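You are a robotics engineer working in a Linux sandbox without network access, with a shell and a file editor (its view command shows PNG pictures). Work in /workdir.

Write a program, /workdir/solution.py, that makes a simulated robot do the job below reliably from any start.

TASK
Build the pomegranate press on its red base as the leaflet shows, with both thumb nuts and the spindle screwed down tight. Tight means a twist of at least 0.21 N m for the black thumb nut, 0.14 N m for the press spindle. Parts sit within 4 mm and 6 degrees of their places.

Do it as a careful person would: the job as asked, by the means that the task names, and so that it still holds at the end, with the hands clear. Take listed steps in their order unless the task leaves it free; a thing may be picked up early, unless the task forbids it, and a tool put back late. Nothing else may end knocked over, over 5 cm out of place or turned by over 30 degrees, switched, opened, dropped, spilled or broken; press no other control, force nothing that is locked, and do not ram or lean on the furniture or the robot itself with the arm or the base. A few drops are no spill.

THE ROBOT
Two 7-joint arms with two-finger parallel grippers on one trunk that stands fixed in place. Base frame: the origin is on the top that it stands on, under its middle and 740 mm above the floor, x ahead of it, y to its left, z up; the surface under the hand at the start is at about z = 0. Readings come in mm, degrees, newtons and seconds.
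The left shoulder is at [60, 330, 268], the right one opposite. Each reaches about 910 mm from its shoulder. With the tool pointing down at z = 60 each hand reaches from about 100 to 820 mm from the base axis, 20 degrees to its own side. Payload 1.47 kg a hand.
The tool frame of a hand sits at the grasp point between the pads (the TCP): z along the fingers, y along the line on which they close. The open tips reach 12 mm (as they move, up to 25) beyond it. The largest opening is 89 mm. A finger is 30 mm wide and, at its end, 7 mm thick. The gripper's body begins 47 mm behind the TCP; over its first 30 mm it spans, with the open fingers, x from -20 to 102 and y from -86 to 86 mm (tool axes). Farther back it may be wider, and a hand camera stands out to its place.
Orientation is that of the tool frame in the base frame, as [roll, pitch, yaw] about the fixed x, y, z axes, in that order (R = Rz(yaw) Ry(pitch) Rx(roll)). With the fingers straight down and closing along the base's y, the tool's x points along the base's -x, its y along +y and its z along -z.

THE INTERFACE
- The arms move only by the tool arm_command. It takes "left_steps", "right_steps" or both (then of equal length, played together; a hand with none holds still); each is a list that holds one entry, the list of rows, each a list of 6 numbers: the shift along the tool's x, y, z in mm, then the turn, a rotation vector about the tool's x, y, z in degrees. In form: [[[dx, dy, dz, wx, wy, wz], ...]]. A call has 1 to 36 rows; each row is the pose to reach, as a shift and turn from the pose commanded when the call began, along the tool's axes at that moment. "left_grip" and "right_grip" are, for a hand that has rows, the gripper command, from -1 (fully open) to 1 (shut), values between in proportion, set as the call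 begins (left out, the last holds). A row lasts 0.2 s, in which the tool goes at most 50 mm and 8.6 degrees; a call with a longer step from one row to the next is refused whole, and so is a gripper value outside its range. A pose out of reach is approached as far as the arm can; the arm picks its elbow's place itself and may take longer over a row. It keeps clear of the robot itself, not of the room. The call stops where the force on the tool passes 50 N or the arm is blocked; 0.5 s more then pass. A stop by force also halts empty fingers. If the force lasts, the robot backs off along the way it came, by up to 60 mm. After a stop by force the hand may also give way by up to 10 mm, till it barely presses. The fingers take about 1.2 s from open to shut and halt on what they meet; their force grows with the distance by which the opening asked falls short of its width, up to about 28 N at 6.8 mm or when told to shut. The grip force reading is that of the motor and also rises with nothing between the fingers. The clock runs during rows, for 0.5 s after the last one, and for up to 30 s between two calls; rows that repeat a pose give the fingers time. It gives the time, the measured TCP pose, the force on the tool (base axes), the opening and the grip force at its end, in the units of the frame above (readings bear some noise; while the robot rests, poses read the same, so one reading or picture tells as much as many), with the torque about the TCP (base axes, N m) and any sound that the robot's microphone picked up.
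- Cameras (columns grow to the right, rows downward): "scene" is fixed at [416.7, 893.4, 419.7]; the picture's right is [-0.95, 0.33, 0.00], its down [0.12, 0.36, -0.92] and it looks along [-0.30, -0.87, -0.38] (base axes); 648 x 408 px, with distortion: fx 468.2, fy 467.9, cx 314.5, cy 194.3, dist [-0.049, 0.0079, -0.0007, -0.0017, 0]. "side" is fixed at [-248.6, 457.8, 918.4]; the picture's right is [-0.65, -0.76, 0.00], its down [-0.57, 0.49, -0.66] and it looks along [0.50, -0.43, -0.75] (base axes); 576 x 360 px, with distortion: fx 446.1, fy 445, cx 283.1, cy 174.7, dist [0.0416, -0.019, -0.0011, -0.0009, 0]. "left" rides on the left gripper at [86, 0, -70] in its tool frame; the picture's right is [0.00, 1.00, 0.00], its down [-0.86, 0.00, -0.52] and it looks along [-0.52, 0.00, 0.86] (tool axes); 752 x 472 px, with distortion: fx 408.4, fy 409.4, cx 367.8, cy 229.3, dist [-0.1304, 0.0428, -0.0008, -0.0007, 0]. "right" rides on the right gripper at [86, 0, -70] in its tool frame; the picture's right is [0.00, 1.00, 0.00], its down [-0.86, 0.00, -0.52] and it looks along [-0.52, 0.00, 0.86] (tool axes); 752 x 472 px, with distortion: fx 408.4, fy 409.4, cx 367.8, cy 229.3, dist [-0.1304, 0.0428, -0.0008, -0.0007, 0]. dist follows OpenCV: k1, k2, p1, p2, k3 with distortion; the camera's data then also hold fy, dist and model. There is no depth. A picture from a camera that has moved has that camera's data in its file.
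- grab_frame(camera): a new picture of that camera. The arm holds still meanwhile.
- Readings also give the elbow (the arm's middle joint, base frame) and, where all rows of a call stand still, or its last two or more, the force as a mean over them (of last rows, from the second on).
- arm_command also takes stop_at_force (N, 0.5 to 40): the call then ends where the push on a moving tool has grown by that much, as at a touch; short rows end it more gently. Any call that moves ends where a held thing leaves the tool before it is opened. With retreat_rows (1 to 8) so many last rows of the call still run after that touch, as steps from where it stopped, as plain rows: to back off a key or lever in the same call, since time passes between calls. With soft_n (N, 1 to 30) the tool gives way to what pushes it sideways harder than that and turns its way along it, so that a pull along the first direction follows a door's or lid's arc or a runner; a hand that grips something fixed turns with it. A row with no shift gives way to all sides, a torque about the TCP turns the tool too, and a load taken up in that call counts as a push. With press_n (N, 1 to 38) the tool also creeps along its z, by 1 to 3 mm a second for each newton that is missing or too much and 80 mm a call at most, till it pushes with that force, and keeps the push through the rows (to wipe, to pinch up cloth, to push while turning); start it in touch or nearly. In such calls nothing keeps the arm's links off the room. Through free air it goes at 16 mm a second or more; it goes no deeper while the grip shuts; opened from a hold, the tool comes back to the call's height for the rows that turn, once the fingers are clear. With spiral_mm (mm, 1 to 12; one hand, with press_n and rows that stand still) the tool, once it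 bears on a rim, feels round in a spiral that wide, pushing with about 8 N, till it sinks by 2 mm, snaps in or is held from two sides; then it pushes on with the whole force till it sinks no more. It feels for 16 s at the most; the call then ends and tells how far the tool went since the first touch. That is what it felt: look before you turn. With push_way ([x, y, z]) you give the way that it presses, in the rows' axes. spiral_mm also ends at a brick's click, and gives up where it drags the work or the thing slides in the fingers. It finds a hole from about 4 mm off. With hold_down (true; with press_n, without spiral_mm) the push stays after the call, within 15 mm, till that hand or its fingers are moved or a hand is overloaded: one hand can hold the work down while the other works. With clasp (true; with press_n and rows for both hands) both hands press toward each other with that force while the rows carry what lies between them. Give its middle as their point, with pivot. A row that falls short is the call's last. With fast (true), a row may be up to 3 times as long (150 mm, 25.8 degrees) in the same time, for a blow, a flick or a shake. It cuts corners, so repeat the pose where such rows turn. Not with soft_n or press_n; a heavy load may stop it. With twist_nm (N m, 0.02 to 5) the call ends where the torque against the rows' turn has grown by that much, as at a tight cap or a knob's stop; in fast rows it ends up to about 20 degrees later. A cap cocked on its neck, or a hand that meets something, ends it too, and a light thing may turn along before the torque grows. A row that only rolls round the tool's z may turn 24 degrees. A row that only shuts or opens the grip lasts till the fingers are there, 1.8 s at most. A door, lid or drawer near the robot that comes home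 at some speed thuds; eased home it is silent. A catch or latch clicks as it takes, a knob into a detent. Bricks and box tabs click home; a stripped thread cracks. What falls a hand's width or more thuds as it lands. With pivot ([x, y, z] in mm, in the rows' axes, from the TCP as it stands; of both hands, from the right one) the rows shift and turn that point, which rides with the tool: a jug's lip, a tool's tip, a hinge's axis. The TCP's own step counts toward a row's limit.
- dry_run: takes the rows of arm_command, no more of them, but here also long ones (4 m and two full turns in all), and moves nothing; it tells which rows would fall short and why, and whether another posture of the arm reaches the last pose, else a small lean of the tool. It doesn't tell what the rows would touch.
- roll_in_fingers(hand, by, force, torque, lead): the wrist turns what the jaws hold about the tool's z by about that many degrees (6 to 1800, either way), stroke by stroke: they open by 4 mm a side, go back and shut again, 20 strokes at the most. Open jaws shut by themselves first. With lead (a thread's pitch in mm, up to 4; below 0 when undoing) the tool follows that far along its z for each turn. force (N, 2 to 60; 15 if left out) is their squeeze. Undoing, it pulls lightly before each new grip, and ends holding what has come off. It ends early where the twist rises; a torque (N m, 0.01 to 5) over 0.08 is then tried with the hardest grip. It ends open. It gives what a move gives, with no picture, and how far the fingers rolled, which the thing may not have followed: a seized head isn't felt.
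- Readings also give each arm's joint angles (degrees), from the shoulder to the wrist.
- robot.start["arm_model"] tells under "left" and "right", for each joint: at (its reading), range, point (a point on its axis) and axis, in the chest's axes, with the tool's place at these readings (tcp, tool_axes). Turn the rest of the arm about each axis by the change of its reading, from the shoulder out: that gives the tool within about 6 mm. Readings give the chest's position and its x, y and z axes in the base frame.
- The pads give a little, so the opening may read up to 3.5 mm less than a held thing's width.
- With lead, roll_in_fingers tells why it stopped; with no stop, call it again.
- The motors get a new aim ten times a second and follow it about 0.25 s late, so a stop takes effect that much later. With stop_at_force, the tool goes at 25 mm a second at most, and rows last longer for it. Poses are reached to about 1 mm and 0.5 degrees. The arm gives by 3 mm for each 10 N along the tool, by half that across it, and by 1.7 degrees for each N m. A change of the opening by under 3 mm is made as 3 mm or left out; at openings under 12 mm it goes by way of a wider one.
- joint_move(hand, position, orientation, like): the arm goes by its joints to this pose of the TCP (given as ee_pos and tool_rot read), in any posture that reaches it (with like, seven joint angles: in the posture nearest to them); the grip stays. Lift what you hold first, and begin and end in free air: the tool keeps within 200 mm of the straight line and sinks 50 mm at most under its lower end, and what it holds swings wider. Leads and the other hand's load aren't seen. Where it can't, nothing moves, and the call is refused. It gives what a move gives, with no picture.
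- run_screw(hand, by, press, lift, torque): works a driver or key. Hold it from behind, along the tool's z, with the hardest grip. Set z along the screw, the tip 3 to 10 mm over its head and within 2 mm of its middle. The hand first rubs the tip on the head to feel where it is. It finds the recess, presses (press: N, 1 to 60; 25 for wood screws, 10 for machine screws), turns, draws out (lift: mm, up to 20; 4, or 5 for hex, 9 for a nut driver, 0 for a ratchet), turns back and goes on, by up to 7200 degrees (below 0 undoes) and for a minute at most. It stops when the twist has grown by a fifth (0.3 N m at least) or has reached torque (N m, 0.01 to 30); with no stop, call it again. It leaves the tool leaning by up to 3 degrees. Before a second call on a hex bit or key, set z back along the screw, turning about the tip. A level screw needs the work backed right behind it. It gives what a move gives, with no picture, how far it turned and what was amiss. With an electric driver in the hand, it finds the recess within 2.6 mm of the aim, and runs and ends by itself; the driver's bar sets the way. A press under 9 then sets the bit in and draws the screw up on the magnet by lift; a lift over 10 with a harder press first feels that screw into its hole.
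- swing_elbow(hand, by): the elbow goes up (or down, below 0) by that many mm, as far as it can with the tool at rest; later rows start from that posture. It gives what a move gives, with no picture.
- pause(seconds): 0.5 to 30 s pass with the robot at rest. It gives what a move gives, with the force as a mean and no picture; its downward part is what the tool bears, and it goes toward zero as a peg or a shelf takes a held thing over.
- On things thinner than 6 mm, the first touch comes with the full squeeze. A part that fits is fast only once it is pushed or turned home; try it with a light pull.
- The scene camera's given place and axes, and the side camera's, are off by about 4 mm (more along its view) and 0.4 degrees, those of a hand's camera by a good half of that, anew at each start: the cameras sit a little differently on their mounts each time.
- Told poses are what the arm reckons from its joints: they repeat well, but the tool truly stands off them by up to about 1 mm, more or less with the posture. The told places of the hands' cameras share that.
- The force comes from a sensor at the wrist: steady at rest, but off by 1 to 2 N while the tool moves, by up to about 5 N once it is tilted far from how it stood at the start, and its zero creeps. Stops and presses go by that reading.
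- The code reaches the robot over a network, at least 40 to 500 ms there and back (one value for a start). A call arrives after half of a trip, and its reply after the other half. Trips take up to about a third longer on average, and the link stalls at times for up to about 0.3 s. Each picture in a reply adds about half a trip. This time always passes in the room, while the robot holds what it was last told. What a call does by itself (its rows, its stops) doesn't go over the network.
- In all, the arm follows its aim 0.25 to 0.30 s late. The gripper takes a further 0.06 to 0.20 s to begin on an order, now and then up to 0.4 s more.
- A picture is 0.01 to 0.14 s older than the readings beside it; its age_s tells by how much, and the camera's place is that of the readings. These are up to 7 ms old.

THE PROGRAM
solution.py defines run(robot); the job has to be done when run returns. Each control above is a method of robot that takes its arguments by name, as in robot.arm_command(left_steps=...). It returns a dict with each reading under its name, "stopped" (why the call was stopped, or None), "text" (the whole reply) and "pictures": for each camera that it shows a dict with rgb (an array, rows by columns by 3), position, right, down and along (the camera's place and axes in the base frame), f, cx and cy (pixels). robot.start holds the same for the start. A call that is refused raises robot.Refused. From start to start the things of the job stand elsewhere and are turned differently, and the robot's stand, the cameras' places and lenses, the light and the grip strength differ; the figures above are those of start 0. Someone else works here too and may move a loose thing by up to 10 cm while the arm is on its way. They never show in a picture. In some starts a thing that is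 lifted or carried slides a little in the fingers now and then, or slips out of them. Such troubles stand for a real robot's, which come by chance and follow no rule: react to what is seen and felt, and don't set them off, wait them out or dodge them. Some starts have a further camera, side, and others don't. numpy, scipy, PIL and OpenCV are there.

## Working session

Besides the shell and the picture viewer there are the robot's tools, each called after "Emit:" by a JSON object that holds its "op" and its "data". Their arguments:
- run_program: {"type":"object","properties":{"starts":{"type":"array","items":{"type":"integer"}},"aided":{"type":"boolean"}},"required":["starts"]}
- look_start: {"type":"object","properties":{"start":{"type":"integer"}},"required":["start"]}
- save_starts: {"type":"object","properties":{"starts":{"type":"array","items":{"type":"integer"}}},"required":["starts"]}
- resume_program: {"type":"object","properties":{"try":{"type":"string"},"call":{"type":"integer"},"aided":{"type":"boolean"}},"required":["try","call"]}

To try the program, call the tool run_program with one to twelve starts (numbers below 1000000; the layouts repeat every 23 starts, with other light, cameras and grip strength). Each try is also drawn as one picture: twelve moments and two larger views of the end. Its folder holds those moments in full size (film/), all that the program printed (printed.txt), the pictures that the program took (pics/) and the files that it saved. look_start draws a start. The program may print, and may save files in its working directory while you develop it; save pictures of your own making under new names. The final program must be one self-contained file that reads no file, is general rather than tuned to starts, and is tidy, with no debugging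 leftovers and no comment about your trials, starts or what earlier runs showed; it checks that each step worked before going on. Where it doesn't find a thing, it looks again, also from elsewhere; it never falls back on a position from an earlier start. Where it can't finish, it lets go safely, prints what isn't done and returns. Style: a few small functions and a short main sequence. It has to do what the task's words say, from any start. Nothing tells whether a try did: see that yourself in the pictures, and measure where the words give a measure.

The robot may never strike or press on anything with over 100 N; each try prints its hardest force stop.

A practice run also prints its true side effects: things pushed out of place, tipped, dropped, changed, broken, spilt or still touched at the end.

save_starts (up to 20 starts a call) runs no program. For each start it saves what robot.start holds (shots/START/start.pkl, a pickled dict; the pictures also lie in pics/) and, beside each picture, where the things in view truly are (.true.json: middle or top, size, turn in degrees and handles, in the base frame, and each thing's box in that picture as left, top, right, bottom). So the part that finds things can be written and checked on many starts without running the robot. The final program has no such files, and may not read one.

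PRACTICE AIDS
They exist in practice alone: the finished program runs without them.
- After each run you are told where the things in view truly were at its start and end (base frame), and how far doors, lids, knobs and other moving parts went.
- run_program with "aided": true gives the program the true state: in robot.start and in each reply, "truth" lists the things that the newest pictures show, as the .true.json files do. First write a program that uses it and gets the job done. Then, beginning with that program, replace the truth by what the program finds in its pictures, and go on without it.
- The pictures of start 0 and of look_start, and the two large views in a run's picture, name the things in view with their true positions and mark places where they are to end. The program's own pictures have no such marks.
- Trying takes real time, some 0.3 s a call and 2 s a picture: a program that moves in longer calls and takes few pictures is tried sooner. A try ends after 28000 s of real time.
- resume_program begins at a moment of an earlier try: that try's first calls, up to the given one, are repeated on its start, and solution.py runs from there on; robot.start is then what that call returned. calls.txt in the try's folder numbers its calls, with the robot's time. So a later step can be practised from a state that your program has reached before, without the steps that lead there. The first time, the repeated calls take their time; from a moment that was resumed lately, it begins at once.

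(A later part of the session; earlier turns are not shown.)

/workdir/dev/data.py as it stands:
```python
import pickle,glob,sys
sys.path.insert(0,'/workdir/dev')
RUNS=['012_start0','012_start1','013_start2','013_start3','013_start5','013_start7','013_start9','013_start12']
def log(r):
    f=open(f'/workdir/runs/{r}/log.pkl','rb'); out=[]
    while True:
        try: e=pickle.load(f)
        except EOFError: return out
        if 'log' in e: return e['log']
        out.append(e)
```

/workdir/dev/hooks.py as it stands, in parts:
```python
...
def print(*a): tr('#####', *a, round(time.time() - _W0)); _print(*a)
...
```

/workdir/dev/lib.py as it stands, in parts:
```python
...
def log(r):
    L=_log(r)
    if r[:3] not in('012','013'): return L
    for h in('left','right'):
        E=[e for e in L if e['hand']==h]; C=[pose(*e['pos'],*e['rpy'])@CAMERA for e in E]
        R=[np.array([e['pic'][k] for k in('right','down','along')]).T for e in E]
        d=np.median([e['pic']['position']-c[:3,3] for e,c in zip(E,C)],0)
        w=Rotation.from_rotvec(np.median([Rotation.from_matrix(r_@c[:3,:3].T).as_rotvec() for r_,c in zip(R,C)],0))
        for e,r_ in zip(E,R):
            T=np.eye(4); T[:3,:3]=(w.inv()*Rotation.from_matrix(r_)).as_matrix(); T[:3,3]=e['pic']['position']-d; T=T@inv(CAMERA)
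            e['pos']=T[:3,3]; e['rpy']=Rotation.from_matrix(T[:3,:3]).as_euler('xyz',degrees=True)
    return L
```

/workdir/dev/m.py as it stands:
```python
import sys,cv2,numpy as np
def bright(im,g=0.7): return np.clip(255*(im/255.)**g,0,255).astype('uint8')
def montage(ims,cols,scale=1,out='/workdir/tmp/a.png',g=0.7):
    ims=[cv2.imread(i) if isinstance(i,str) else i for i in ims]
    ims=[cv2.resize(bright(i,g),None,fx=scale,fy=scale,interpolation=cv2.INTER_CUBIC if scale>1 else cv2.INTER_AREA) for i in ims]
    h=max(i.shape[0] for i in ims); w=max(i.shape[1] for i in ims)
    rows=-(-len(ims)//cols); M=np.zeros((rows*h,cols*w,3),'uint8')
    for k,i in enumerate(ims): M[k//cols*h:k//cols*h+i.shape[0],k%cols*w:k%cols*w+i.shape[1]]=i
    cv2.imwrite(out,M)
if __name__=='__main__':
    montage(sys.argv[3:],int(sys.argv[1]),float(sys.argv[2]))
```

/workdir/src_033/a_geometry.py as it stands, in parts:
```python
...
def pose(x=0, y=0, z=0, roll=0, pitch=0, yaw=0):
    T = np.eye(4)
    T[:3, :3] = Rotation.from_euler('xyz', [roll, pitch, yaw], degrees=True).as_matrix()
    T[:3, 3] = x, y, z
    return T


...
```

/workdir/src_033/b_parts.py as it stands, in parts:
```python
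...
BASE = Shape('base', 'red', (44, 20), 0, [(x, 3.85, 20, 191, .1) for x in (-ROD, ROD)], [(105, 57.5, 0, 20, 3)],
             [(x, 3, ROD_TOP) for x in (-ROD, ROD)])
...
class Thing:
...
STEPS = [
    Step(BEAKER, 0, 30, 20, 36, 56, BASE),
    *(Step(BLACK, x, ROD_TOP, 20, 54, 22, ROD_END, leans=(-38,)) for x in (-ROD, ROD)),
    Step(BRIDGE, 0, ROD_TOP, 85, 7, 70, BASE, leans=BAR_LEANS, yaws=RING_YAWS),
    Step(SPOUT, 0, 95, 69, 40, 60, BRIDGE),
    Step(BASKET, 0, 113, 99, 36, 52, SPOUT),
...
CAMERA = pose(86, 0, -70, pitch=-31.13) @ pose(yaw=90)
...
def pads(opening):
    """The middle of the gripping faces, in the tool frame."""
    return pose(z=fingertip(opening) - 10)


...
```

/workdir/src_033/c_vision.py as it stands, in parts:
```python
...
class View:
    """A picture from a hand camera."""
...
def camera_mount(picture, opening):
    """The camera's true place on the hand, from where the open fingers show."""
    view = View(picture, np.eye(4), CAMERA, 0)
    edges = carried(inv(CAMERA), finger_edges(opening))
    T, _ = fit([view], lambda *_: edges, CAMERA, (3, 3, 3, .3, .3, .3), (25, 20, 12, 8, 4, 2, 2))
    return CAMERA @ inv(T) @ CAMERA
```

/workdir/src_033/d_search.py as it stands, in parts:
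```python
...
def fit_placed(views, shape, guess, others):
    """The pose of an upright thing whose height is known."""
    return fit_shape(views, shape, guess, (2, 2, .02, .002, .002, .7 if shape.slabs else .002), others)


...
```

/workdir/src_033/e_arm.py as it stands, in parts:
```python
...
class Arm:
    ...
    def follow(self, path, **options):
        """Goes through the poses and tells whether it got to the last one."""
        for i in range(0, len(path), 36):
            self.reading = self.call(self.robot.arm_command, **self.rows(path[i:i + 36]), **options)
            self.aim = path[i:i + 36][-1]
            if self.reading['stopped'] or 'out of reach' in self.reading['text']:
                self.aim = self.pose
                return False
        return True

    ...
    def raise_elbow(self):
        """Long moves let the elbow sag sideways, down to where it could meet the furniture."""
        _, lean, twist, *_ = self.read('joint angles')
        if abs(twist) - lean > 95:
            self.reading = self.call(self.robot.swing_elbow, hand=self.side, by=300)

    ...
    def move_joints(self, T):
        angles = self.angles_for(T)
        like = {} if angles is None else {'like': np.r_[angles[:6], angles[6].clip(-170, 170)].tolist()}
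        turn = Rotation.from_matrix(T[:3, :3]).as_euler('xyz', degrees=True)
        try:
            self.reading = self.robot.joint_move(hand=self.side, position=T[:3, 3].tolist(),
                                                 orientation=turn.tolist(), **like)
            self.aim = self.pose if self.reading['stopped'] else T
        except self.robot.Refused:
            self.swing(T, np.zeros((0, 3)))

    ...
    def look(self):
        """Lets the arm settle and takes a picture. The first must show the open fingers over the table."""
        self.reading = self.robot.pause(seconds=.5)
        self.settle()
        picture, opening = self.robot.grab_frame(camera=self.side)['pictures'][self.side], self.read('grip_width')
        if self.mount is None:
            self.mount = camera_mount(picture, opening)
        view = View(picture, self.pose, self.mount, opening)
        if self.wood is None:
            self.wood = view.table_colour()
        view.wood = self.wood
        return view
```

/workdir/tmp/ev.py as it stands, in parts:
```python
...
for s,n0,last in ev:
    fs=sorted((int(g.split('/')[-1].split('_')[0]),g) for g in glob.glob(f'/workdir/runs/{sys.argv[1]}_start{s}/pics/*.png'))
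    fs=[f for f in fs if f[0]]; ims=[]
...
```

View /workdir/tmp/a.png

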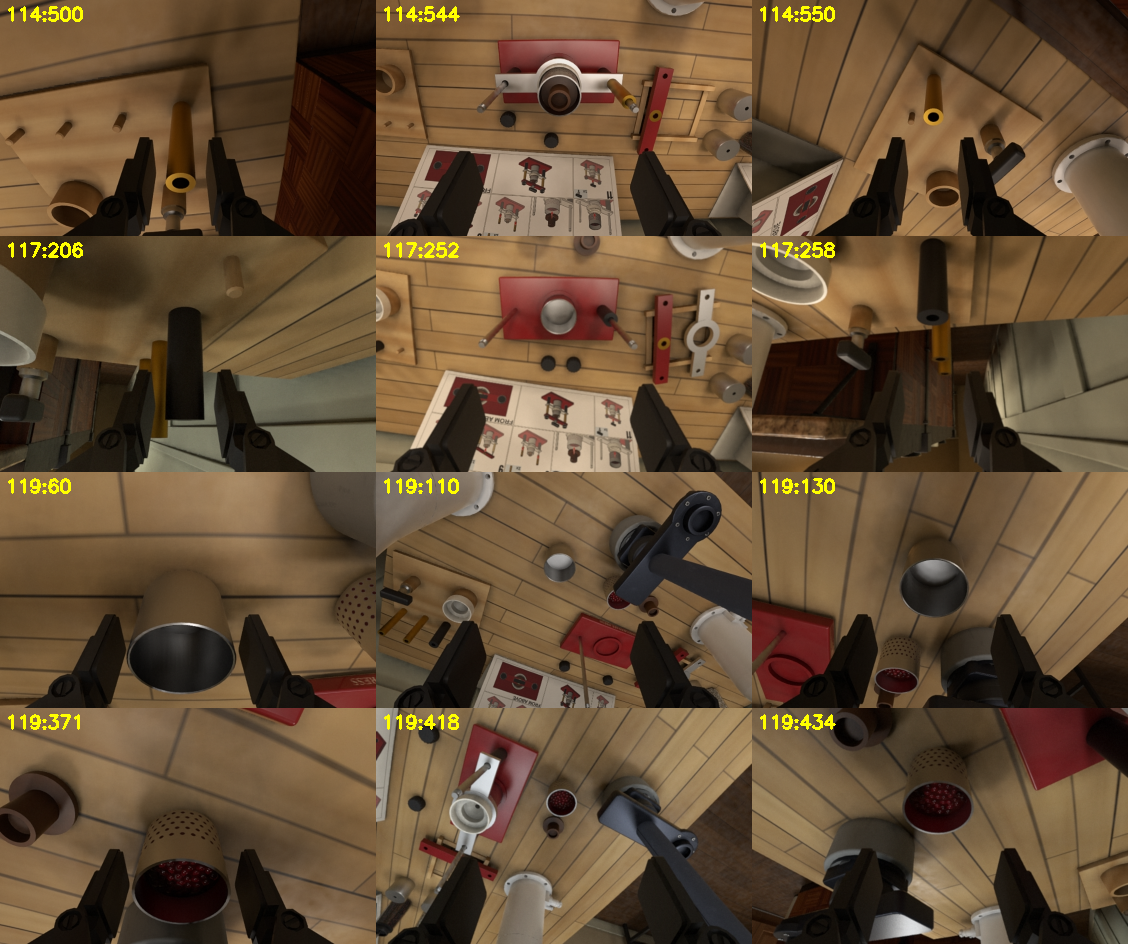

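Emit:
{"op": "run_program", "data": {"starts": [124,125,126,127,128,129,130,131,132,133,134,135]}}

```text
start 124: the program ran to its end; ended at 1452 s after 836 calls; force stops 0; side effects: none; picture: runs/034_start124/film.png
truly, at the start (base frame, mm): red press base middle [241.0, 117.0, 97.0], turned -88.0 degrees; steel juice beaker middle [155.0, -258.0, 26.0], turned -165.0 degrees; black spacer middle [367.0, -192.0, 42.0], turned 180.0 degrees; brass spacer middle [366.0, -298.0, 48.0], turned 180.0 degrees; black spacer middle [367.0, -245.0, 42.0], turned 180.0 degrees; brass spacer middle [366.0, -351.0, 48.0], turned 180.0 degrees; funnel bridge middle [222.0, 404.0, 18.0], turned 11.0 degrees; white drip spout middle [267.0, -211.0, 34.0], turned 180.0 degrees; seed basket middle [85.0, 64.0, 25.0], turned 166.0 degrees; wooden plunger middle [126.0, 197.0, 17.0], turned -153.0 degrees; red crossbar middle [238.0, 320.0, 21.0], turned 11.0 degrees; black thumb nut middle [357.0, 225.0, 9.0], turned 171.0 degrees; black thumb nut middle [358.0, 172.0, 9.0], turned -179.0 degrees; press spindle middle [266.0, -326.0, 46.0], turned -90.0 degrees; leaflet middle [513.0, 95.0, 133.0], turned -90.0 degrees; peppercorn jar middle [365.0, 595.0, 74.0], turned 180.0 degrees
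truly, at the end (base frame, mm): red press base middle [241.0, 117.0, 97.0], turned -88.0 degrees; steel juice beaker middle [241.0, 117.0, 46.0], turned -63.0 degrees; black spacer middle [238.0, 195.0, 53.0], turned 50.0 degrees; brass spacer middle [238.0, 195.0, 133.0], turned -171.0 degrees; black spacer middle [243.0, 39.0, 53.0], turned 42.0 degrees; brass spacer middle [243.0, 39.0, 133.0], turned 132.0 degrees; funnel bridge middle [241.0, 117.0, 90.0], turned -88.0 degrees; white drip spout middle [241.0, 118.0, 91.0], turned 152.0 degrees; seed basket middle [241.0, 118.0, 124.0], turned 38.0 degrees; wooden plunger middle [241.0, 118.0, 148.0], turned -21.0 degrees; red crossbar middle [241.0, 116.0, 179.0], turned -88.0 degrees; black thumb nut middle [244.0, 39.0, 195.0], turned 173.0 degrees; black thumb nut middle [238.0, 195.0, 195.0], turned -157.0 degrees; press spindle middle [241.0, 116.0, 192.0], turned 112.0 degrees; rock salt jar middle [270.0, 595.0, 74.0], turned 180.0 degrees; peppercorn jar middle [365.0, 595.0, 74.0], turned 180.0 degrees
juice beaker: in place
black spacer: in place
black spacer: in place
funnel bridge: in place
drip spout: in place
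seed basket: in place
plunger: in place
brass spacer: in place
brass spacer: in place
crossbar: in place
thumb nut: in place
thumb nut: in place
spindle: in place
The press is built.

start 125: the program ran to its end; ended at 1471 s after 856 calls; force stops 0; side effects: none; picture: runs/034_start125/film.png
truly, at the start (base frame, mm): red press base middle [375.0, 130.0, 97.0], turned -90.0 degrees; steel juice beaker middle [146.0, -74.0, 26.0], turned -156.0 degrees; black spacer middle [484.0, -221.0, 42.0], turned 176.0 degrees; brass spacer middle [477.0, -327.0, 48.0], turned 176.0 degrees; black spacer middle [481.0, -274.0, 42.0], turned 176.0 degrees; brass spacer middle [474.0, -380.0, 48.0], turned 176.0 degrees; funnel bridge middle [393.0, 411.0, 18.0], turned -1.0 degrees; white drip spout middle [383.0, -235.0, 34.0], turned 176.0 degrees; seed basket middle [202.0, 58.0, 25.0], turned 176.0 degrees; wooden plunger middle [199.0, 187.0, 17.0], turned 142.0 degrees; red crossbar middle [392.0, 326.0, 21.0], turned -1.0 degrees; black thumb nut middle [475.0, 207.0, 9.0], turned -166.0 degrees; black thumb nut middle [481.0, 105.0, 9.0], turned -168.0 degrees; press spindle middle [376.0, -350.0, 46.0], turned -94.0 degrees; leaflet middle [614.0, 88.0, 133.0], turned -90.0 degrees; bar rest middle [393.0, 371.0, 7.0], turned -1.0 degrees
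truly, at the end (base frame, mm): red press base middle [375.0, 130.0, 97.0], turned -90.0 degrees; steel juice beaker middle [375.0, 131.0, 46.0], turned -134.0 degrees; black spacer middle [375.0, 208.0, 53.0], turned 7.0 degrees; brass spacer middle [374.0, 208.0, 133.0], turned 178.0 degrees; black spacer middle [375.0, 52.0, 53.0], turned 47.0 degrees; brass spacer middle [375.0, 52.0, 133.0], turned 127.0 degrees; funnel bridge middle [374.0, 130.0, 90.0], turned -90.0 degrees; white drip spout middle [373.0, 130.0, 91.0], turned 167.0 degrees; seed basket middle [374.0, 130.0, 124.0], turned -143.0 degrees; wooden plunger middle [374.0, 130.0, 148.0], turned 62.0 degrees; red crossbar middle [375.0, 130.0, 179.0], turned -90.0 degrees; black thumb nut middle [374.0, 208.0, 195.0], turned -114.0 degrees; black thumb nut middle [375.0, 52.0, 195.0], turned -60.0 degrees; press spindle middle [375.0, 130.0, 192.0], turned 101.0 degrees; rock salt jar middle [370.0, 595.0, 74.0], turned -180.0 degrees; press parts board middle [419.0, -297.0, 20.0], turned -94.0 degrees
juice beaker: it is not where it was
juice beaker: in place
black spacer: in place
black spacer: in place
funnel bridge: in place
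drip spout: in place
seed basket: in place
plunger: in place
brass spacer: in place
brass spacer: in place
crossbar: in place
thumb nut: in place
thumb nut: in place
spindle: in place
The press is built.

start 126: the program ran to its end; ended at 1458 s after 842 calls; force stops 0; side effects: none; picture: runs/034_start126/film.png
truly, at the start (base frame, mm): red press base middle [267.0, 112.0, 97.0], turned -89.0 degrees; steel juice beaker middle [29.0, -147.0, 26.0], turned -167.0 degrees; black spacer middle [412.0, -225.0, 42.0], turned 174.0 degrees; brass spacer middle [400.0, -330.0, 48.0], turned 174.0 degrees; black spacer middle [406.0, -278.0, 42.0], turned 174.0 degrees; brass spacer middle [394.0, -383.0, 48.0], turned 174.0 degrees; funnel bridge middle [308.0, 378.0, 18.0], turned 3.0 degrees; white drip spout middle [310.0, -234.0, 34.0], turned 174.0 degrees; seed basket middle [219.0, -51.0, 25.0], turned -147.0 degrees; wooden plunger middle [145.0, 131.0, 17.0], turned -166.0 degrees; red crossbar middle [313.0, 293.0, 21.0], turned 3.0 degrees; black thumb nut middle [378.0, 221.0, 9.0], turned -154.0 degrees; black thumb nut middle [381.0, 55.0, 9.0], turned 153.0 degrees; press spindle middle [298.0, -348.0, 46.0], turned -96.0 degrees; bar rest middle [310.0, 338.0, 7.0], turned 3.0 degrees; leaflet middle [524.0, 66.0, 133.0], turned -89.0 degrees
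truly, at the end (base frame, mm): red press base middle [267.0, 112.0, 97.0], turned -89.0 degrees; steel juice beaker middle [268.0, 112.0, 46.0], turned 14.0 degrees; black spacer middle [265.0, 189.0, 53.0], turned 49.0 degrees; brass spacer middle [265.0, 189.0, 133.0], turned 175.0 degrees; black spacer middle [268.0, 34.0, 53.0], turned 49.0 degrees; brass spacer middle [268.0, 34.0, 133.0], turned 125.0 degrees; funnel bridge middle [268.0, 111.0, 90.0], turned -89.0 degrees; white drip spout middle [267.0, 112.0, 91.0], turned 165.0 degrees; seed basket middle [267.0, 112.0, 124.0], turned 14.0 degrees; wooden plunger middle [267.0, 112.0, 148.0], turned 15.0 degrees; red crossbar middle [267.0, 111.0, 179.0], turned -89.0 degrees; black thumb nut middle [265.0, 190.0, 195.0], turned -124.0 degrees; black thumb nut middle [268.0, 34.0, 195.0], turned -6.0 degrees; press spindle middle [267.0, 111.0, 192.0], turned 101.0 degrees; rock salt jar middle [270.0, 595.0, 74.0], turned -180.0 degrees; peppercorn jar middle [365.0, 595.0, 74.0], turned -180.0 degrees
juice beaker: in place
black spacer: in place
black spacer: in place
funnel bridge: in place
drip spout: in place
seed basket: in place
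plunger: in place
brass spacer: in place
brass spacer: in place
crossbar: in place
thumb nut: in place
thumb nut: in place
spindle: in place
The press is built.

start 127: the program ran to its end; ended at 1370 s after 821 calls; force stops 0; side effects: none; picture: runs/034_start127/film.png
truly, at the start (base frame, mm): red press base middle [297.0, 148.0, 97.0], turned -96.0 degrees; steel juice beaker middle [107.0, -158.0, 26.0], turned -154.0 degrees; black spacer middle [423.0, -176.0, 42.0], turned 176.0 degrees; brass spacer middle [415.0, -282.0, 48.0], turned 176.0 degrees; black spacer middle [419.0, -229.0, 42.0], turned 176.0 degrees; brass spacer middle [411.0, -335.0, 48.0], turned 176.0 degrees; funnel bridge middle [260.0, 438.0, 18.0], turned -17.0 degrees; white drip spout middle [322.0, -189.0, 34.0], turned 176.0 degrees; seed basket middle [119.0, 125.0, 25.0], turned -157.0 degrees; wooden plunger middle [149.0, 206.0, 17.0], turned 171.0 degrees; red crossbar middle [235.0, 357.0, 21.0], turned -17.0 degrees; black thumb nut middle [374.0, 310.0, 9.0], turned 167.0 degrees; black thumb nut middle [408.0, 119.0, 9.0], turned 154.0 degrees; press spindle middle [313.0, -303.0, 46.0], turned -94.0 degrees; leaflet middle [564.0, 180.0, 133.0], turned -86.0 degrees; steel mill crown middle [415.0, 550.0, 25.0], turned 180.0 degrees
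truly, at the end (base frame, mm): red press base middle [297.0, 148.0, 97.0], turned -96.0 degrees; steel juice beaker middle [297.0, 149.0, 46.0], turned -152.0 degrees; black spacer middle [305.0, 226.0, 53.0], turned 41.0 degrees; brass spacer middle [306.0, 226.0, 133.0], turned -178.0 degrees; black spacer middle [288.0, 71.0, 53.0], turned 41.0 degrees; brass spacer middle [289.0, 71.0, 133.0], turned -61.0 degrees; funnel bridge middle [298.0, 148.0, 90.0], turned -97.0 degrees; white drip spout middle [298.0, 148.0, 91.0], turned 59.0 degrees; seed basket middle [298.0, 148.0, 124.0], turned -83.0 degrees; wooden plunger middle [299.0, 148.0, 148.0], turned -75.0 degrees; red crossbar middle [297.0, 148.0, 179.0], turned 84.0 degrees; black thumb nut middle [306.0, 226.0, 195.0], turned -89.0 degrees; black thumb nut middle [289.0, 71.0, 195.0], turned -103.0 degrees; press spindle middle [297.0, 148.0, 192.0], turned 104.0 degrees; rock salt jar middle [320.0, 645.0, 74.0], turned 180.0 degrees; steel mill crown middle [320.0, 550.0, 25.0], turned 180.0 degrees
juice beaker: in place
black spacer: in place
black spacer: in place
funnel bridge: in place
drip spout: in place
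seed basket: in place
plunger: in place
brass spacer: in place
brass spacer: in place
crossbar: in place
thumb nut: in place
thumb nut: in place
spindle: in place
The press is built.

start 128: the program ran to its end; ended at 2284 s after 1043 calls; force stops 0; side effects: none; picture: runs/034_start128/film.png
truly, at the start (base frame, mm): red press base middle [253.0, 86.0, 97.0], turned -91.0 degrees; steel juice beaker middle [62.0, -222.0, 26.0], turned -154.0 degrees; black spacer middle [360.0, -207.0, 42.0], turned 179.0 degrees; brass spacer middle [359.0, -313.0, 48.0], turned 179.0 degrees; black spacer middle [360.0, -260.0, 42.0], turned 179.0 degrees; brass spacer middle [359.0, -366.0, 48.0], turned 179.0 degrees; funnel bridge middle [326.0, 374.0, 18.0], turned 0.0 degrees; white drip spout middle [260.0, -226.0, 34.0], turned 179.0 degrees; seed basket middle [116.0, 0.0, 25.0], turned -162.0 degrees; wooden plunger middle [164.0, 248.0, 17.0], turned 161.0 degrees; red crossbar middle [326.0, 289.0, 21.0], turned 0.0 degrees; black thumb nut middle [362.0, 201.0, 9.0], turned -175.0 degrees; black thumb nut middle [399.0, 149.0, 9.0], turned -162.0 degrees; press spindle middle [259.0, -341.0, 46.0], turned -91.0 degrees; leaflet middle [532.0, 45.0, 133.0], turned -90.0 degrees; steel mill crown middle [365.0, 500.0, 25.0], turned 180.0 degrees
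truly, at the end (base frame, mm): red press base middle [253.0, 86.0, 97.0], turned -91.0 degrees; steel juice beaker middle [253.0, 86.0, 46.0], turned -57.0 degrees; black spacer middle [255.0, 164.0, 53.0], turned 47.0 degrees; brass spacer middle [255.0, 164.0, 133.0], turned -172.0 degrees; black spacer middle [252.0, 9.0, 53.0], turned 45.0 degrees; brass spacer middle [252.0, 8.0, 133.0], turned 141.0 degrees; funnel bridge middle [254.0, 86.0, 90.0], turned -91.0 degrees; white drip spout middle [255.0, 87.0, 91.0], turned -101.0 degrees; seed basket middle [255.0, 88.0, 124.0], turned 158.0 degrees; wooden plunger middle [256.0, 88.0, 148.0], turned -98.0 degrees; red crossbar middle [253.0, 85.0, 179.0], turned -91.0 degrees; black thumb nut middle [255.0, 164.0, 195.0], turned -85.0 degrees; black thumb nut middle [252.0, 8.0, 195.0], turned -167.0 degrees; press spindle middle [253.0, 85.0, 193.0], turned 109.0 degrees; rock salt jar middle [270.0, 595.0, 74.0], turned 180.0 degrees; peppercorn jar middle [365.0, 595.0, 74.0], turned 180.0 degrees
juice beaker: it has slid in the fingers
juice beaker: in place
black spacer: in place
black spacer: in place
funnel bridge: in place
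drip spout: in place
seed basket: in place
plunger: in place
brass spacer: in place
brass spacer: in place
crossbar: in place
thumb nut: in place
thumb nut: carrying it was stopped
thumb nut: in place
spindle: lifting it was stopped
spindle: in place
The press is built.

start 129: the program ran to its end; ended at 1371 s after 838 calls; force stops 0; side effects: none; picture: runs/034_start129/film.png
truly, at the start (base frame, mm): red press base middle [243.0, 141.0, 97.0], turned -91.0 degrees; steel juice beaker middle [40.0, -142.0, 26.0], turned -175.0 degrees; black spacer middle [358.0, -176.0, 42.0], turned -180.0 degrees; brass spacer middle [359.0, -282.0, 48.0], turned -180.0 degrees; black spacer middle [358.0, -229.0, 42.0], turned -180.0 degrees; brass spacer middle [359.0, -335.0, 48.0], turned -180.0 degrees; funnel bridge middle [319.0, 403.0, 18.0], turned -10.0 degrees; white drip spout middle [258.0, -196.0, 34.0], turned -180.0 degrees; seed basket middle [96.0, 81.0, 25.0], turned -172.0 degrees; wooden plunger middle [115.0, 187.0, 17.0], turned 164.0 degrees; red crossbar middle [304.0, 320.0, 21.0], turned -10.0 degrees; black thumb nut middle [374.0, 163.0, 9.0], turned 179.0 degrees; black thumb nut middle [359.0, 106.0, 9.0], turned 160.0 degrees; press spindle middle [259.0, -311.0, 46.0], turned -90.0 degrees; leaflet middle [530.0, 28.0, 133.0], turned -89.0 degrees; steel mill crown middle [365.0, 500.0, 25.0], turned 180.0 degrees
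truly, at the end (base frame, mm): red press base middle [243.0, 141.0, 97.0], turned -91.0 degrees; steel juice beaker middle [243.0, 142.0, 46.0], turned -176.0 degrees; black spacer middle [244.0, 219.0, 53.0], turned 47.0 degrees; brass spacer middle [245.0, 219.0, 133.0], turned -175.0 degrees; black spacer middle [241.0, 64.0, 53.0], turned 40.0 degrees; brass spacer middle [241.0, 64.0, 133.0], turned 130.0 degrees; funnel bridge middle [243.0, 142.0, 90.0], turned -91.0 degrees; white drip spout middle [244.0, 142.0, 91.0], turned 139.0 degrees; seed basket middle [244.0, 142.0, 124.0], turned 16.0 degrees; wooden plunger middle [245.0, 143.0, 148.0], turned -97.0 degrees; red crossbar middle [243.0, 141.0, 179.0], turned 89.0 degrees; black thumb nut middle [245.0, 219.0, 195.0], turned 37.0 degrees; black thumb nut middle [242.0, 63.0, 195.0], turned 119.0 degrees; press spindle middle [243.0, 141.0, 192.0], turned 109.0 degrees; rock salt jar middle [270.0, 595.0, 74.0], turned 180.0 degrees; peppercorn jar middle [365.0, 595.0, 74.0], turned 180.0 degrees
juice beaker: in place
black spacer: in place
black spacer: in place
funnel bridge: in place
drip spout: in place
seed basket: in place
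plunger: in place
brass spacer: in place
brass spacer: in place
crossbar: in place
thumb nut: in place
thumb nut: in place
spindle: in place
The press is built.

start 130: the program ran to its end; ended at 2366 s after 1130 calls; force stops 0; side effects: none; picture: runs/034_start130/film.png
truly, at the start (base frame, mm): red press base middle [254.0, 115.0, 97.0], turned -81.0 degrees; steel juice beaker middle [173.0, -119.0, 26.0], turned -164.0 degrees; black spacer middle [365.0, -197.0, 42.0], turned -178.0 degrees; brass spacer middle [370.0, -303.0, 48.0], turned -178.0 degrees; black spacer middle [368.0, -250.0, 42.0], turned -178.0 degrees; brass spacer middle [372.0, -356.0, 48.0], turned -178.0 degrees; funnel bridge middle [377.0, 392.0, 18.0], turned -2.0 degrees; white drip spout middle [266.0, -221.0, 34.0], turned -178.0 degrees; seed basket middle [125.0, -9.0, 25.0], turned 165.0 degrees; wooden plunger middle [105.0, 187.0, 17.0], turned 158.0 degrees; red crossbar middle [375.0, 307.0, 21.0], turned -2.0 degrees; black thumb nut middle [384.0, 190.0, 9.0], turned 176.0 degrees; black thumb nut middle [379.0, 67.0, 9.0], turned 173.0 degrees; press spindle middle [271.0, -336.0, 46.0], turned -88.0 degrees; leaflet middle [526.0, 8.0, 133.0], turned -89.0 degrees; bar rest middle [376.0, 352.0, 7.0], turned -2.0 degrees
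truly, at the end (base frame, mm): red press base middle [254.0, 115.0, 97.0], turned -81.0 degrees; steel juice beaker middle [254.0, 116.0, 46.0], turned -47.0 degrees; black spacer middle [242.0, 192.0, 53.0], turned 58.0 degrees; brass spacer middle [242.0, 192.0, 133.0], turned -119.0 degrees; black spacer middle [266.0, 38.0, 53.0], turned 31.0 degrees; brass spacer middle [266.0, 38.0, 133.0], turned 151.0 degrees; funnel bridge middle [254.0, 115.0, 90.0], turned -81.0 degrees; white drip spout middle [255.0, 116.0, 91.0], turned -139.0 degrees; seed basket middle [255.0, 116.0, 124.0], turned -116.0 degrees; wooden plunger middle [255.0, 116.0, 148.0], turned -144.0 degrees; red crossbar middle [254.0, 114.0, 179.0], turned 99.0 degrees; black thumb nut middle [242.0, 192.0, 195.0], turned 76.0 degrees; black thumb nut middle [266.0, 38.0, 195.0], turned -87.0 degrees; press spindle middle [254.0, 114.0, 193.0], turned 109.0 degrees; rock salt jar middle [270.0, 595.0, 74.0], turned 180.0 degrees; peppercorn jar middle [365.0, 595.0, 74.0], turned 180.0 degrees
juice beaker: it is not where it was
juice beaker: in place
black spacer: in place
black spacer: carrying it was stopped
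black spacer: something is in the way of the hand
black spacer: in place
funnel bridge: in place
drip spout: in place
seed basket: in place
plunger: in place
brass spacer: lifting it was stopped
brass spacer: in place
brass spacer: in place
crossbar: in place
thumb nut: in place
thumb nut: in place
spindle: in place
The press is built.

start 131: the program ran to its end; ended at 1615 s after 938 calls; force stops 0; side effects: none; picture: runs/034_start131/film.png
truly, at the start (base frame, mm): red press base middle [251.0, 97.0, 97.0], turned -84.0 degrees; steel juice beaker middle [136.0, -158.0, 26.0], turned 146.0 degrees; black spacer middle [352.0, -190.0, 42.0], turned -178.0 degrees; brass spacer middle [357.0, -296.0, 48.0], turned -178.0 degrees; black spacer middle [355.0, -243.0, 42.0], turned -178.0 degrees; brass spacer middle [359.0, -349.0, 48.0], turned -178.0 degrees; funnel bridge middle [292.0, 385.0, 18.0], turned -1.0 degrees; white drip spout middle [253.0, -215.0, 34.0], turned -178.0 degrees; seed basket middle [122.0, 69.0, 25.0], turned 164.0 degrees; wooden plunger middle [127.0, 201.0, 17.0], turned 177.0 degrees; red crossbar middle [291.0, 300.0, 21.0], turned -1.0 degrees; black thumb nut middle [377.0, 159.0, 9.0], turned -179.0 degrees; black thumb nut middle [351.0, 68.0, 9.0], turned -171.0 degrees; press spindle middle [258.0, -329.0, 46.0], turned -88.0 degrees; steel mill crown middle [365.0, 500.0, 25.0], turned -180.0 degrees; steel mill crown middle [270.0, 500.0, 25.0], turned -180.0 degrees
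truly, at the end (base frame, mm): red press base middle [251.0, 97.0, 97.0], turned -84.0 degrees; steel juice beaker middle [251.0, 98.0, 46.0], turned -128.0 degrees; black spacer middle [242.0, 175.0, 53.0], turned 99.0 degrees; brass spacer middle [242.0, 174.0, 133.0], turned -166.0 degrees; black spacer middle [258.0, 20.0, 53.0], turned 98.0 degrees; brass spacer middle [259.0, 19.0, 133.0], turned 139.0 degrees; funnel bridge middle [250.0, 98.0, 90.0], turned -84.0 degrees; white drip spout middle [251.0, 98.0, 91.0], turned -12.0 degrees; seed basket middle [251.0, 98.0, 124.0], turned 21.0 degrees; wooden plunger middle [251.0, 98.0, 148.0], turned -81.0 degrees; red crossbar middle [250.0, 98.0, 179.0], turned -84.0 degrees; black thumb nut middle [243.0, 175.0, 195.0], turned -53.0 degrees; black thumb nut middle [259.0, 19.0, 195.0], turned -139.0 degrees; press spindle middle [250.0, 98.0, 192.0], turned 106.0 degrees; rock salt jar middle [270.0, 595.0, 74.0], turned -180.0 degrees; peppercorn jar middle [365.0, 595.0, 74.0], turned -180.0 degrees
juice beaker: it is not where it was
juice beaker: in place
black spacer: it has slid in the fingers
black spacer: in place
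black spacer: in place
funnel bridge: in place
drip spout: in place
seed basket: in place
plunger: in place
brass spacer: in place
brass spacer: in place
crossbar: in place
thumb nut: in place
thumb nut: in place
spindle: in place
The press is built.

start 132: the program ran to its end; ended at 1514 s after 882 calls; force stops 0; side effects: none; picture: runs/034_start132/film.png
truly, at the start (base frame, mm): red press base middle [248.0, 135.0, 97.0], turned -100.0 degrees; steel juice beaker middle [217.0, -101.0, 26.0], turned -166.0 degrees; black spacer middle [380.0, -217.0, 42.0], turned -178.0 degrees; brass spacer middle [385.0, -323.0, 48.0], turned -178.0 degrees; black spacer middle [383.0, -270.0, 42.0], turned -178.0 degrees; brass spacer middle [387.0, -376.0, 48.0], turned -178.0 degrees; funnel bridge middle [238.0, 403.0, 18.0], turned 6.0 degrees; white drip spout middle [281.0, -241.0, 34.0], turned -178.0 degrees; seed basket middle [121.0, -6.0, 25.0], turned -150.0 degrees; wooden plunger middle [104.0, 114.0, 17.0], turned -167.0 degrees; red crossbar middle [246.0, 319.0, 21.0], turned 6.0 degrees; black thumb nut middle [371.0, 190.0, 9.0], turned -168.0 degrees; black thumb nut middle [364.0, 42.0, 9.0], turned -170.0 degrees; press spindle middle [286.0, -356.0, 46.0], turned -88.0 degrees; leaflet middle [521.0, 47.0, 133.0], turned -88.0 degrees; steel mill crown middle [365.0, 500.0, 25.0], turned 180.0 degrees
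truly, at the end (base frame, mm): red press base middle [248.0, 135.0, 97.0], turned -101.0 degrees; steel juice beaker middle [249.0, 133.0, 46.0], turned -106.0 degrees; black spacer middle [262.0, 211.0, 53.0], turned 72.0 degrees; brass spacer middle [263.0, 211.0, 133.0], turned 176.0 degrees; black spacer middle [234.0, 57.0, 53.0], turned 37.0 degrees; brass spacer middle [234.0, 58.0, 133.0], turned 133.0 degrees; funnel bridge middle [249.0, 134.0, 90.0], turned 79.0 degrees; white drip spout middle [249.0, 134.0, 91.0], turned -58.0 degrees; seed basket middle [249.0, 134.0, 124.0], turned -80.0 degrees; wooden plunger middle [249.0, 134.0, 148.0], turned -57.0 degrees; red crossbar middle [248.0, 134.0, 179.0], turned 79.0 degrees; black thumb nut middle [263.0, 211.0, 195.0], turned -142.0 degrees; black thumb nut middle [234.0, 58.0, 195.0], turned 46.0 degrees; press spindle middle [248.0, 134.0, 192.0], turned 109.0 degrees; rock salt jar middle [270.0, 595.0, 74.0], turned 180.0 degrees; peppercorn jar middle [365.0, 595.0, 74.0], turned 180.0 degrees
juice beaker: in place
black spacer: in place
black spacer: in place
funnel bridge: in place
drip spout: in place
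seed basket: in place
plunger: in place
brass spacer: in place
brass spacer: in place
crossbar: in place
thumb nut: in place
thumb nut: in place
spindle: in place
The press is built.

start 133: the program ran to its end; ended at 1888 s after 1027 calls; force stops 0; side effects: none; picture: runs/034_start133/film.png
truly, at the start (base frame, mm): red press base middle [270.0, 128.0, 97.0], turned -93.0 degrees; steel juice beaker middle [66.0, -145.0, 26.0], turned 167.0 degrees; black spacer middle [351.0, -200.0, 42.0], turned -174.0 degrees; brass spacer middle [361.0, -305.0, 48.0], turned -174.0 degrees; black spacer middle [356.0, -253.0, 42.0], turned -174.0 degrees; brass spacer middle [366.0, -358.0, 48.0], turned -174.0 degrees; funnel bridge middle [270.0, 370.0, 18.0], turned -2.0 degrees; white drip spout middle [253.0, -229.0, 34.0], turned -174.0 degrees; seed basket middle [127.0, 52.0, 25.0], turned 171.0 degrees; wooden plunger middle [91.0, 180.0, 17.0], turned -167.0 degrees; red crossbar middle [267.0, 285.0, 21.0], turned -2.0 degrees; black thumb nut middle [369.0, 209.0, 9.0], turned 169.0 degrees; black thumb nut middle [367.0, 158.0, 9.0], turned 169.0 degrees; press spindle middle [264.0, -344.0, 46.0], turned -84.0 degrees; leaflet middle [518.0, 105.0, 133.0], turned -88.0 degrees; steel mill crown middle [365.0, 500.0, 25.0], turned 180.0 degrees
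truly, at the end (base frame, mm): red press base middle [270.0, 128.0, 97.0], turned -93.0 degrees; steel juice beaker middle [271.0, 129.0, 46.0], turned 144.0 degrees; black spacer middle [275.0, 207.0, 53.0], turned 85.0 degrees; brass spacer middle [275.0, 206.0, 133.0], turned -176.0 degrees; black spacer middle [265.0, 51.0, 53.0], turned 37.0 degrees; brass spacer middle [266.0, 50.0, 133.0], turned -78.0 degrees; funnel bridge middle [271.0, 128.0, 90.0], turned -93.0 degrees; white drip spout middle [270.0, 128.0, 91.0], turned 105.0 degrees; seed basket middle [270.0, 127.0, 124.0], turned 48.0 degrees; wooden plunger middle [269.0, 127.0, 148.0], turned 95.0 degrees; red crossbar middle [271.0, 129.0, 179.0], turned 86.0 degrees; black thumb nut middle [275.0, 206.0, 195.0], turned -144.0 degrees; black thumb nut middle [266.0, 50.0, 195.0], turned 13.0 degrees; press spindle middle [271.0, 129.0, 192.0], turned 107.0 degrees; rock salt jar middle [270.0, 595.0, 74.0], turned 180.0 degrees; peppercorn jar middle [365.0, 595.0, 74.0], turned 180.0 degrees
juice beaker: in place
black spacer: it has slid in the fingers
black spacer: in place
black spacer: in place
funnel bridge: in place
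drip spout: in place
seed basket: in place
plunger: it is not where it was
plunger: in place
brass spacer: in place
brass spacer: carrying it was stopped
brass spacer: in place
crossbar: in place
thumb nut: in place
thumb nut: in place
spindle: in place
The press is built.

start 134: the program ran to its end; ended at 1427 s after 789 calls; force stops 0; side effects: none; picture: runs/034_start134/film.png
truly, at the start (base frame, mm): red press base middle [241.0, 108.0, 97.0], turned -95.0 degrees; steel juice beaker middle [138.0, -107.0, 26.0], turned -161.0 degrees; black spacer middle [378.0, -218.0, 42.0], turned -177.0 degrees; brass spacer middle [384.0, -324.0, 48.0], turned -177.0 degrees; black spacer middle [381.0, -271.0, 42.0], turned -177.0 degrees; brass spacer middle [388.0, -377.0, 48.0], turned -177.0 degrees; funnel bridge middle [292.0, 359.0, 18.0], turned 4.0 degrees; white drip spout middle [279.0, -244.0, 34.0], turned -177.0 degrees; seed basket middle [116.0, 68.0, 25.0], turned -176.0 degrees; wooden plunger middle [104.0, 173.0, 17.0], turned -147.0 degrees; red crossbar middle [298.0, 274.0, 21.0], turned 4.0 degrees; black thumb nut middle [369.0, 194.0, 9.0], turned 146.0 degrees; black thumb nut middle [344.0, 63.0, 9.0], turned 173.0 degrees; press spindle middle [286.0, -359.0, 46.0], turned -87.0 degrees; leaflet middle [510.0, 42.0, 133.0], turned -91.0 degrees; bar rest middle [295.0, 319.0, 7.0], turned 4.0 degrees
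truly, at the end (base frame, mm): red press base middle [241.0, 108.0, 97.0], turned -95.0 degrees; steel juice beaker middle [241.0, 109.0, 46.0], turned -96.0 degrees; black spacer middle [248.0, 185.0, 53.0], turned 43.0 degrees; brass spacer middle [248.0, 185.0, 133.0], turned -178.0 degrees; black spacer middle [234.0, 30.0, 53.0], turned 43.0 degrees; brass spacer middle [235.0, 30.0, 133.0], turned 140.0 degrees; funnel bridge middle [241.0, 108.0, 90.0], turned -95.0 degrees; white drip spout middle [242.0, 108.0, 91.0], turned 128.0 degrees; seed basket middle [242.0, 108.0, 124.0], turned 159.0 degrees; wooden plunger middle [242.0, 108.0, 148.0], turned -42.0 degrees; red crossbar middle [242.0, 107.0, 179.0], turned -95.0 degrees; black thumb nut middle [248.0, 186.0, 195.0], turned 170.0 degrees; black thumb nut middle [235.0, 30.0, 195.0], turned -112.0 degrees; press spindle middle [242.0, 107.0, 192.0], turned 105.0 degrees; rock salt jar middle [270.0, 595.0, 74.0], turned -180.0 degrees; peppercorn jar middle [365.0, 595.0, 74.0], turned -180.0 degrees
juice beaker: in place
black spacer: in place
black spacer: in place
funnel bridge: in place
drip spout: in place
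seed basket: in place
plunger: in place
brass spacer: in place
brass spacer: in place
crossbar: in place
thumb nut: in place
thumb nut: in place
spindle: in place
The press is built.

start 135: the program ran to its end; ended at 1358 s after 823 calls; force stops 0; side effects: none; picture: runs/034_start135/film.png
truly, at the start (base frame, mm): red press base middle [232.0, 113.0, 97.0], turned -91.0 degrees; steel juice beaker middle [216.0, -255.0, 26.0], turned 163.0 degrees; black spacer middle [422.0, -210.0, 42.0], turned -178.0 degrees; brass spacer middle [426.0, -315.0, 48.0], turned -178.0 degrees; black spacer middle [424.0, -262.0, 42.0], turned -178.0 degrees; brass spacer middle [428.0, -368.0, 48.0], turned -178.0 degrees; funnel bridge middle [358.0, 416.0, 18.0], turned 2.0 degrees; white drip spout middle [323.0, -233.0, 34.0], turned -178.0 degrees; seed basket middle [104.0, 35.0, 25.0], turned -162.0 degrees; wooden plunger middle [101.0, 184.0, 17.0], turned -150.0 degrees; red crossbar middle [362.0, 331.0, 21.0], turned 2.0 degrees; black thumb nut middle [340.0, 195.0, 9.0], turned 178.0 degrees; black thumb nut middle [348.0, 128.0, 9.0], turned 159.0 degrees; press spindle middle [327.0, -348.0, 46.0], turned -88.0 degrees; steel mill crown middle [365.0, 500.0, 25.0], turned 180.0 degrees; leaflet middle [516.0, 49.0, 133.0], turned -93.0 degrees
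truly, at the end (base frame, mm): red press base middle [232.0, 113.0, 97.0], turned -91.0 degrees; steel juice beaker middle [232.0, 113.0, 46.0], turned -127.0 degrees; black spacer middle [233.0, 192.0, 53.0], turned -133.0 degrees; brass spacer middle [234.0, 191.0, 133.0], turned -174.0 degrees; black spacer middle [231.0, 35.0, 53.0], turned 32.0 degrees; brass spacer middle [231.0, 36.0, 133.0], turned 134.0 degrees; funnel bridge middle [232.0, 113.0, 90.0], turned -91.0 degrees; white drip spout middle [233.0, 112.0, 91.0], turned -138.0 degrees; seed basket middle [233.0, 112.0, 124.0], turned 157.0 degrees; wooden plunger middle [233.0, 112.0, 148.0], turned 150.0 degrees; red crossbar middle [232.0, 112.0, 179.0], turned -91.0 degrees; black thumb nut middle [233.0, 191.0, 195.0], turned -74.0 degrees; black thumb nut middle [231.0, 35.0, 195.0], turned -162.0 degrees; press spindle middle [232.0, 112.0, 192.0], turned 110.0 degrees; rock salt jar middle [270.0, 595.0, 74.0], turned 180.0 degrees; peppercorn jar middle [365.0, 595.0, 74.0], turned 180.0 degrees
juice beaker: in place
black spacer: in place
black spacer: in place
funnel bridge: in place
drip spout: in place
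seed basket: in place
plunger: in place
brass spacer: in place
brass spacer: in place
crossbar: in place
thumb nut: in place
thumb nut: in place
spindle: in place
The press is built.
```

```bash
cd /workdir/dev && cat > t_stack.py <<'E'
from lib import *
import re,json
from PIL import Image
# start: base xy yaw, spout, basket, plunger
TR={112:(232,113,-91,232,113,232,112,232,112),113:(241,138,-93,240,139,240,139,241,139),114:(234,139,-87,234,140,235,141,235,140),115:(236,92,-89,237,92,237,91,238,91),
116:(255,123,-90,256,122,255,122,256,122),117:(245,104,-84,245,105,246,105,246,105),118:(308,170,-101,307,170,308,169,308,169),119:(242,111,-86,242,110,241,110,241,110),
120:(244,113,-96,243,113,244,114,244,114),123:(240,94,-97,240,94,241,94,241,94),124:(241,117,-88,241,118,241,118,241,118),125:(375,130,-90,373,130,374,130,374,130),
126:(267,112,-89,267,112,267,112,267,112),127:(297,148,-96,298,148,298,148,299,148),128:(253,86,-91,255,87,255,88,256,88),129:(243,141,-91,244,142,244,142,245,143),
130:(254,115,-81,255,116,255,116,255,116),131:(251,97,-84,251,98,251,98,251,98),132:(248,135,-101,249,134,249,134,249,134),133:(270,128,-93,270,128,270,127,269,127),
134:(241,108,-95,242,108,242,108,242,108),135:(232,113,-91,233,112,233,112,233,112)}
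short={'arm_command':'a','pause':'p','grab_frame':'G','joint_move':'J','dry_run':'d','swing_elbow':'E'}
def load(f):
    p=json.load(open(f[:-3]+'json')); p['rgb']=np.array(Image.open(f).convert('RGB'))
    C=np.eye(4); C[:3,:3]=Rotation.from_matrix(np.array([p['right'],p['down'],p['along']]).T).as_matrix(); C[:3,3]=p['position']
    return p,C@inv(CAMERA)
for s in map(int,sys.argv[1:]):
    t=TR[s]; d=glob.glob(f'/workdir/runs/03[34]_start{s}')[0]
    seq=''.join(short[l.split()[3]] for l in open(d+'/calls.txt'))
    fs=[g for n,g in sorted((int(g.split('/')[-1].split('_')[0]),g) for g in glob.glob(d+'/pics/*.png')) if n]
    M={h:camera_mount(load(next(f for f in fs if h in f))[0],88.8) for h in('left','right')}
    base=Thing(BASE,pose(t[0],t[1],0,yaw=t[2]))
    ks=[seq[:m.end()].count('G')-1 for m in re.finditer('d[aE]{2,4}pG',seq)]
    ks=[k for k in ks if norm(load(fs[k])[1][:2,3]-t[:2])<30]
    out=f'{s}'
    for st,k,host,me in (STEPS[5],ks[3],t[3:5],t[5:7]),(STEPS[6],ks[4],t[5:7],t[7:9]):
        i=STEPS.index(st); built=[Thing(x.shape,base.pose@pose(x.along,0,x.seat)) for x in STEPS[:i]]
        def V(k,w):
            p,H=load(fs[k]); return View(p,H,M['left' if 'left' in fs[k] else 'right'],w)
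        v=V(k,st.width); held=Thing(st.shape,pose(*(v.hand@pads(st.width))[:3,3])@pose(z=-st.grip_height))
        T,q=fit_placed([v],st.onto,built[-1].pose,[held,*built[:-1]]); B,qb=fit_placed([v],BASE,base.pose,[held,*built])
        tr=np.subtract(host,t[:2])
        out+=f' | {st.shape.name[-6:]} {fs[k].split("_")[-1][0]} host true {tr} sameview {(T-B)[:2,3].round(1)} q{qb:.2f} vs true base {(T-base.pose)[:2,3].round(1)} me-host {np.subtract(me,host)}'
    print(out,flush=True)
E
(python3 t_stack.py 112 113 114 115 116 117 118 119 120 123 124 > ../tmp/s1.txt 2>&1 & python3 t_stack.py 125 126 127 128 129 130 131 132 133 134 135 > ../tmp/s2.txt 2>&1; wait); cat ../tmp/s1.txt ../tmp/s2.txt
```

```text
112 | basket l host true [0 0] sameview [ 0.2 -0.6] q0.86 vs true base [ 1.  -0.1] me-host [ 0 -1] | lunger l host true [ 0 -1] sameview [ 0.2 -1. ] q0.82 vs true base [ 0.6 -0.9] me-host [0 0]
113 | basket l host true [-1  1] sameview [-0.9  0.6] q0.71 vs true base [-0.4  1. ] me-host [0 0] | lunger l host true [-1  1] sameview [-1.   0.6] q0.78 vs true base [0.8 0.6] me-host [1 0]
114 | basket r host true [0 1] sameview [-0.   0.7] q0.86 vs true base [0.2 2.2] me-host [1 1] | lunger r host true [1 2] sameview [0.8 1.2] q0.67 vs true base [0.8 2.6] me-host [ 0 -1]
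115 | basket r host true [1 0] sameview [ 0.9 -0.3] q0.75 vs true base [ 2.1 -0.5] me-host [ 0 -1] | lunger l host true [ 1 -1] sameview [ 1.1 -1.1] q0.66 vs true base [ 2.4 -0.3] me-host [1 0]
116 | basket l host true [ 1 -1] sameview [ 0.6 -0.7] q0.90 vs true base [ 1.4 -1.3] me-host [-1  0] | lunger l host true [ 0 -1] sameview [ 0.7 -0.3] q0.78 vs true base [ 0.8 -1.8] me-host [1 0]
117 | basket r host true [0 1] sameview [-0.   0.1] q0.83 vs true base [-0.2  2.4] me-host [1 0] | lunger l host true [1 1] sameview [0.4 0.8] q0.63 vs true base [-0.5  2.4] me-host [0 0]
118 | basket l host true [-1  0] sameview [-0.3 -0.8] q0.87 vs true base [0.1 0.9] me-host [ 1 -1] | lunger l host true [ 0 -1] sameview [ 0.1 -1.4] q0.79 vs true base [-0.1  0.7] me-host [0 0]
119 | basket l host true [ 0 -1] sameview [0.4 0.5] q0.80 vs true base [ 0.8 -0.7] me-host [-1  0] | lunger l host true [-1 -1] sameview [ 0.2 -0.2] q0.71 vs true base [ 0.1 -1. ] me-host [0 0]
120 | basket r host true [-1  0] sameview [-0.4 -0.3] q0.67 vs true base [1.  0.5] me-host [1 1] | lunger l host true [0 1] sameview [-0.1  0.5] q0.73 vs true base [0.7 0.2] me-host [0 0]
123 | basket r host true [0 0] sameview [0.  0.3] q0.90 vs true base [0.7 1.7] me-host [1 0] | lunger l host true [1 0] sameview [0.4 0.1] q0.72 vs true base [1.  0.7] me-host [0 0]
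124 | basket l host true [0 1] sameview [0.  0.9] q0.92 vs true base [0.8 1.2] me-host [0 0] | lunger l host true [0 1] sameview [-0.   1.6] q0.81 vs true base [0.  0.3] me-host [0 0]
125 | basket l host true [-2  0] sameview [-1.5 -0.6] q0.83 vs true base [-0.8  0.5] me-host [1 0] | lunger l host true [-1  0] sameview [-1.1 -0.4] q0.81 vs true base [-0.5  0.7] me-host [0 0]
126 | basket r host true [0 0] sameview [0.2 0.7] q0.88 vs true base [ 0.5 -0.7] me-host [0 0] | lunger l host true [0 0] sameview [-0.3  0.4] q0.79 vs true base [ 0.6 -0.2] me-host [0 0]
127 | basket l host true [1 0] sameview [ 0.5 -1.2] q0.89 vs true base [ 0.2 -1. ] me-host [0 0] | lunger l host true [1 0] sameview [ 1.2 -0.9] q0.84 vs true base [ 0.9 -0.8] me-host [1 0]
128 | basket r host true [2 1] sameview [ 1.3 -0.1] q0.80 vs true base [1.  1.4] me-host [0 1] | lunger l host true [2 2] sameview [2.9 0.7] q0.79 vs true base [2.9 1.3] me-host [1 0]
129 | basket l host true [1 1] sameview [0.9 1.7] q0.85 vs true base [0.7 1.6] me-host [0 0] | lunger l host true [1 1] sameview [1.1 1.3] q0.74 vs true base [0.4 1.3] me-host [1 1]
130 | basket r host true [1 1] sameview [1.  0.7] q0.83 vs true base [-0.3 -0.9] me-host [0 0] | lunger l host true [1 1] sameview [1.1 0.9] q0.79 vs true base [ 0.3 -0.1] me-host [0 0]
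131 | basket l host true [0 1] sameview [0.1 1. ] q0.86 vs true base [-0.2  0.9] me-host [0 0] | lunger l host true [0 1] sameview [0.8 1.5] q0.81 vs true base [0.1 0.4] me-host [0 0]
132 | basket r host true [ 1 -1] sameview [ 1.3 -0.9] q0.82 vs true base [ 0.3 -2.5] me-host [0 0] | lunger l host true [ 1 -1] sameview [ 0.5 -0.6] q0.68 vs true base [ 1.4 -1.1] me-host [0 0]
133 | basket r host true [0 0] sameview [0.5 0.4] q0.86 vs true base [-0.3  1.9] me-host [ 0 -1] | lunger l host true [ 0 -1] sameview [0.2 0.2] q0.68 vs true base [0.3 0.9] me-host [-1  0]
134 | basket l host true [1 0] sameview [0.8 0.5] q0.81 vs true base [0.7 0.4] me-host [0 0] | lunger l host true [1 0] sameview [1.  0.4] q0.82 vs true base [0.7 0.3] me-host [0 0]
135 | basket l host true [ 1 -1] sameview [ 1.3 -0.3] q0.80 vs true base [1.  0.6] me-host [0 0] | lunger l host true [ 1 -1] sameview [ 0.8 -1.4] q0.68 vs true base [ 0.9 -0.2] me-host [0 0]
```

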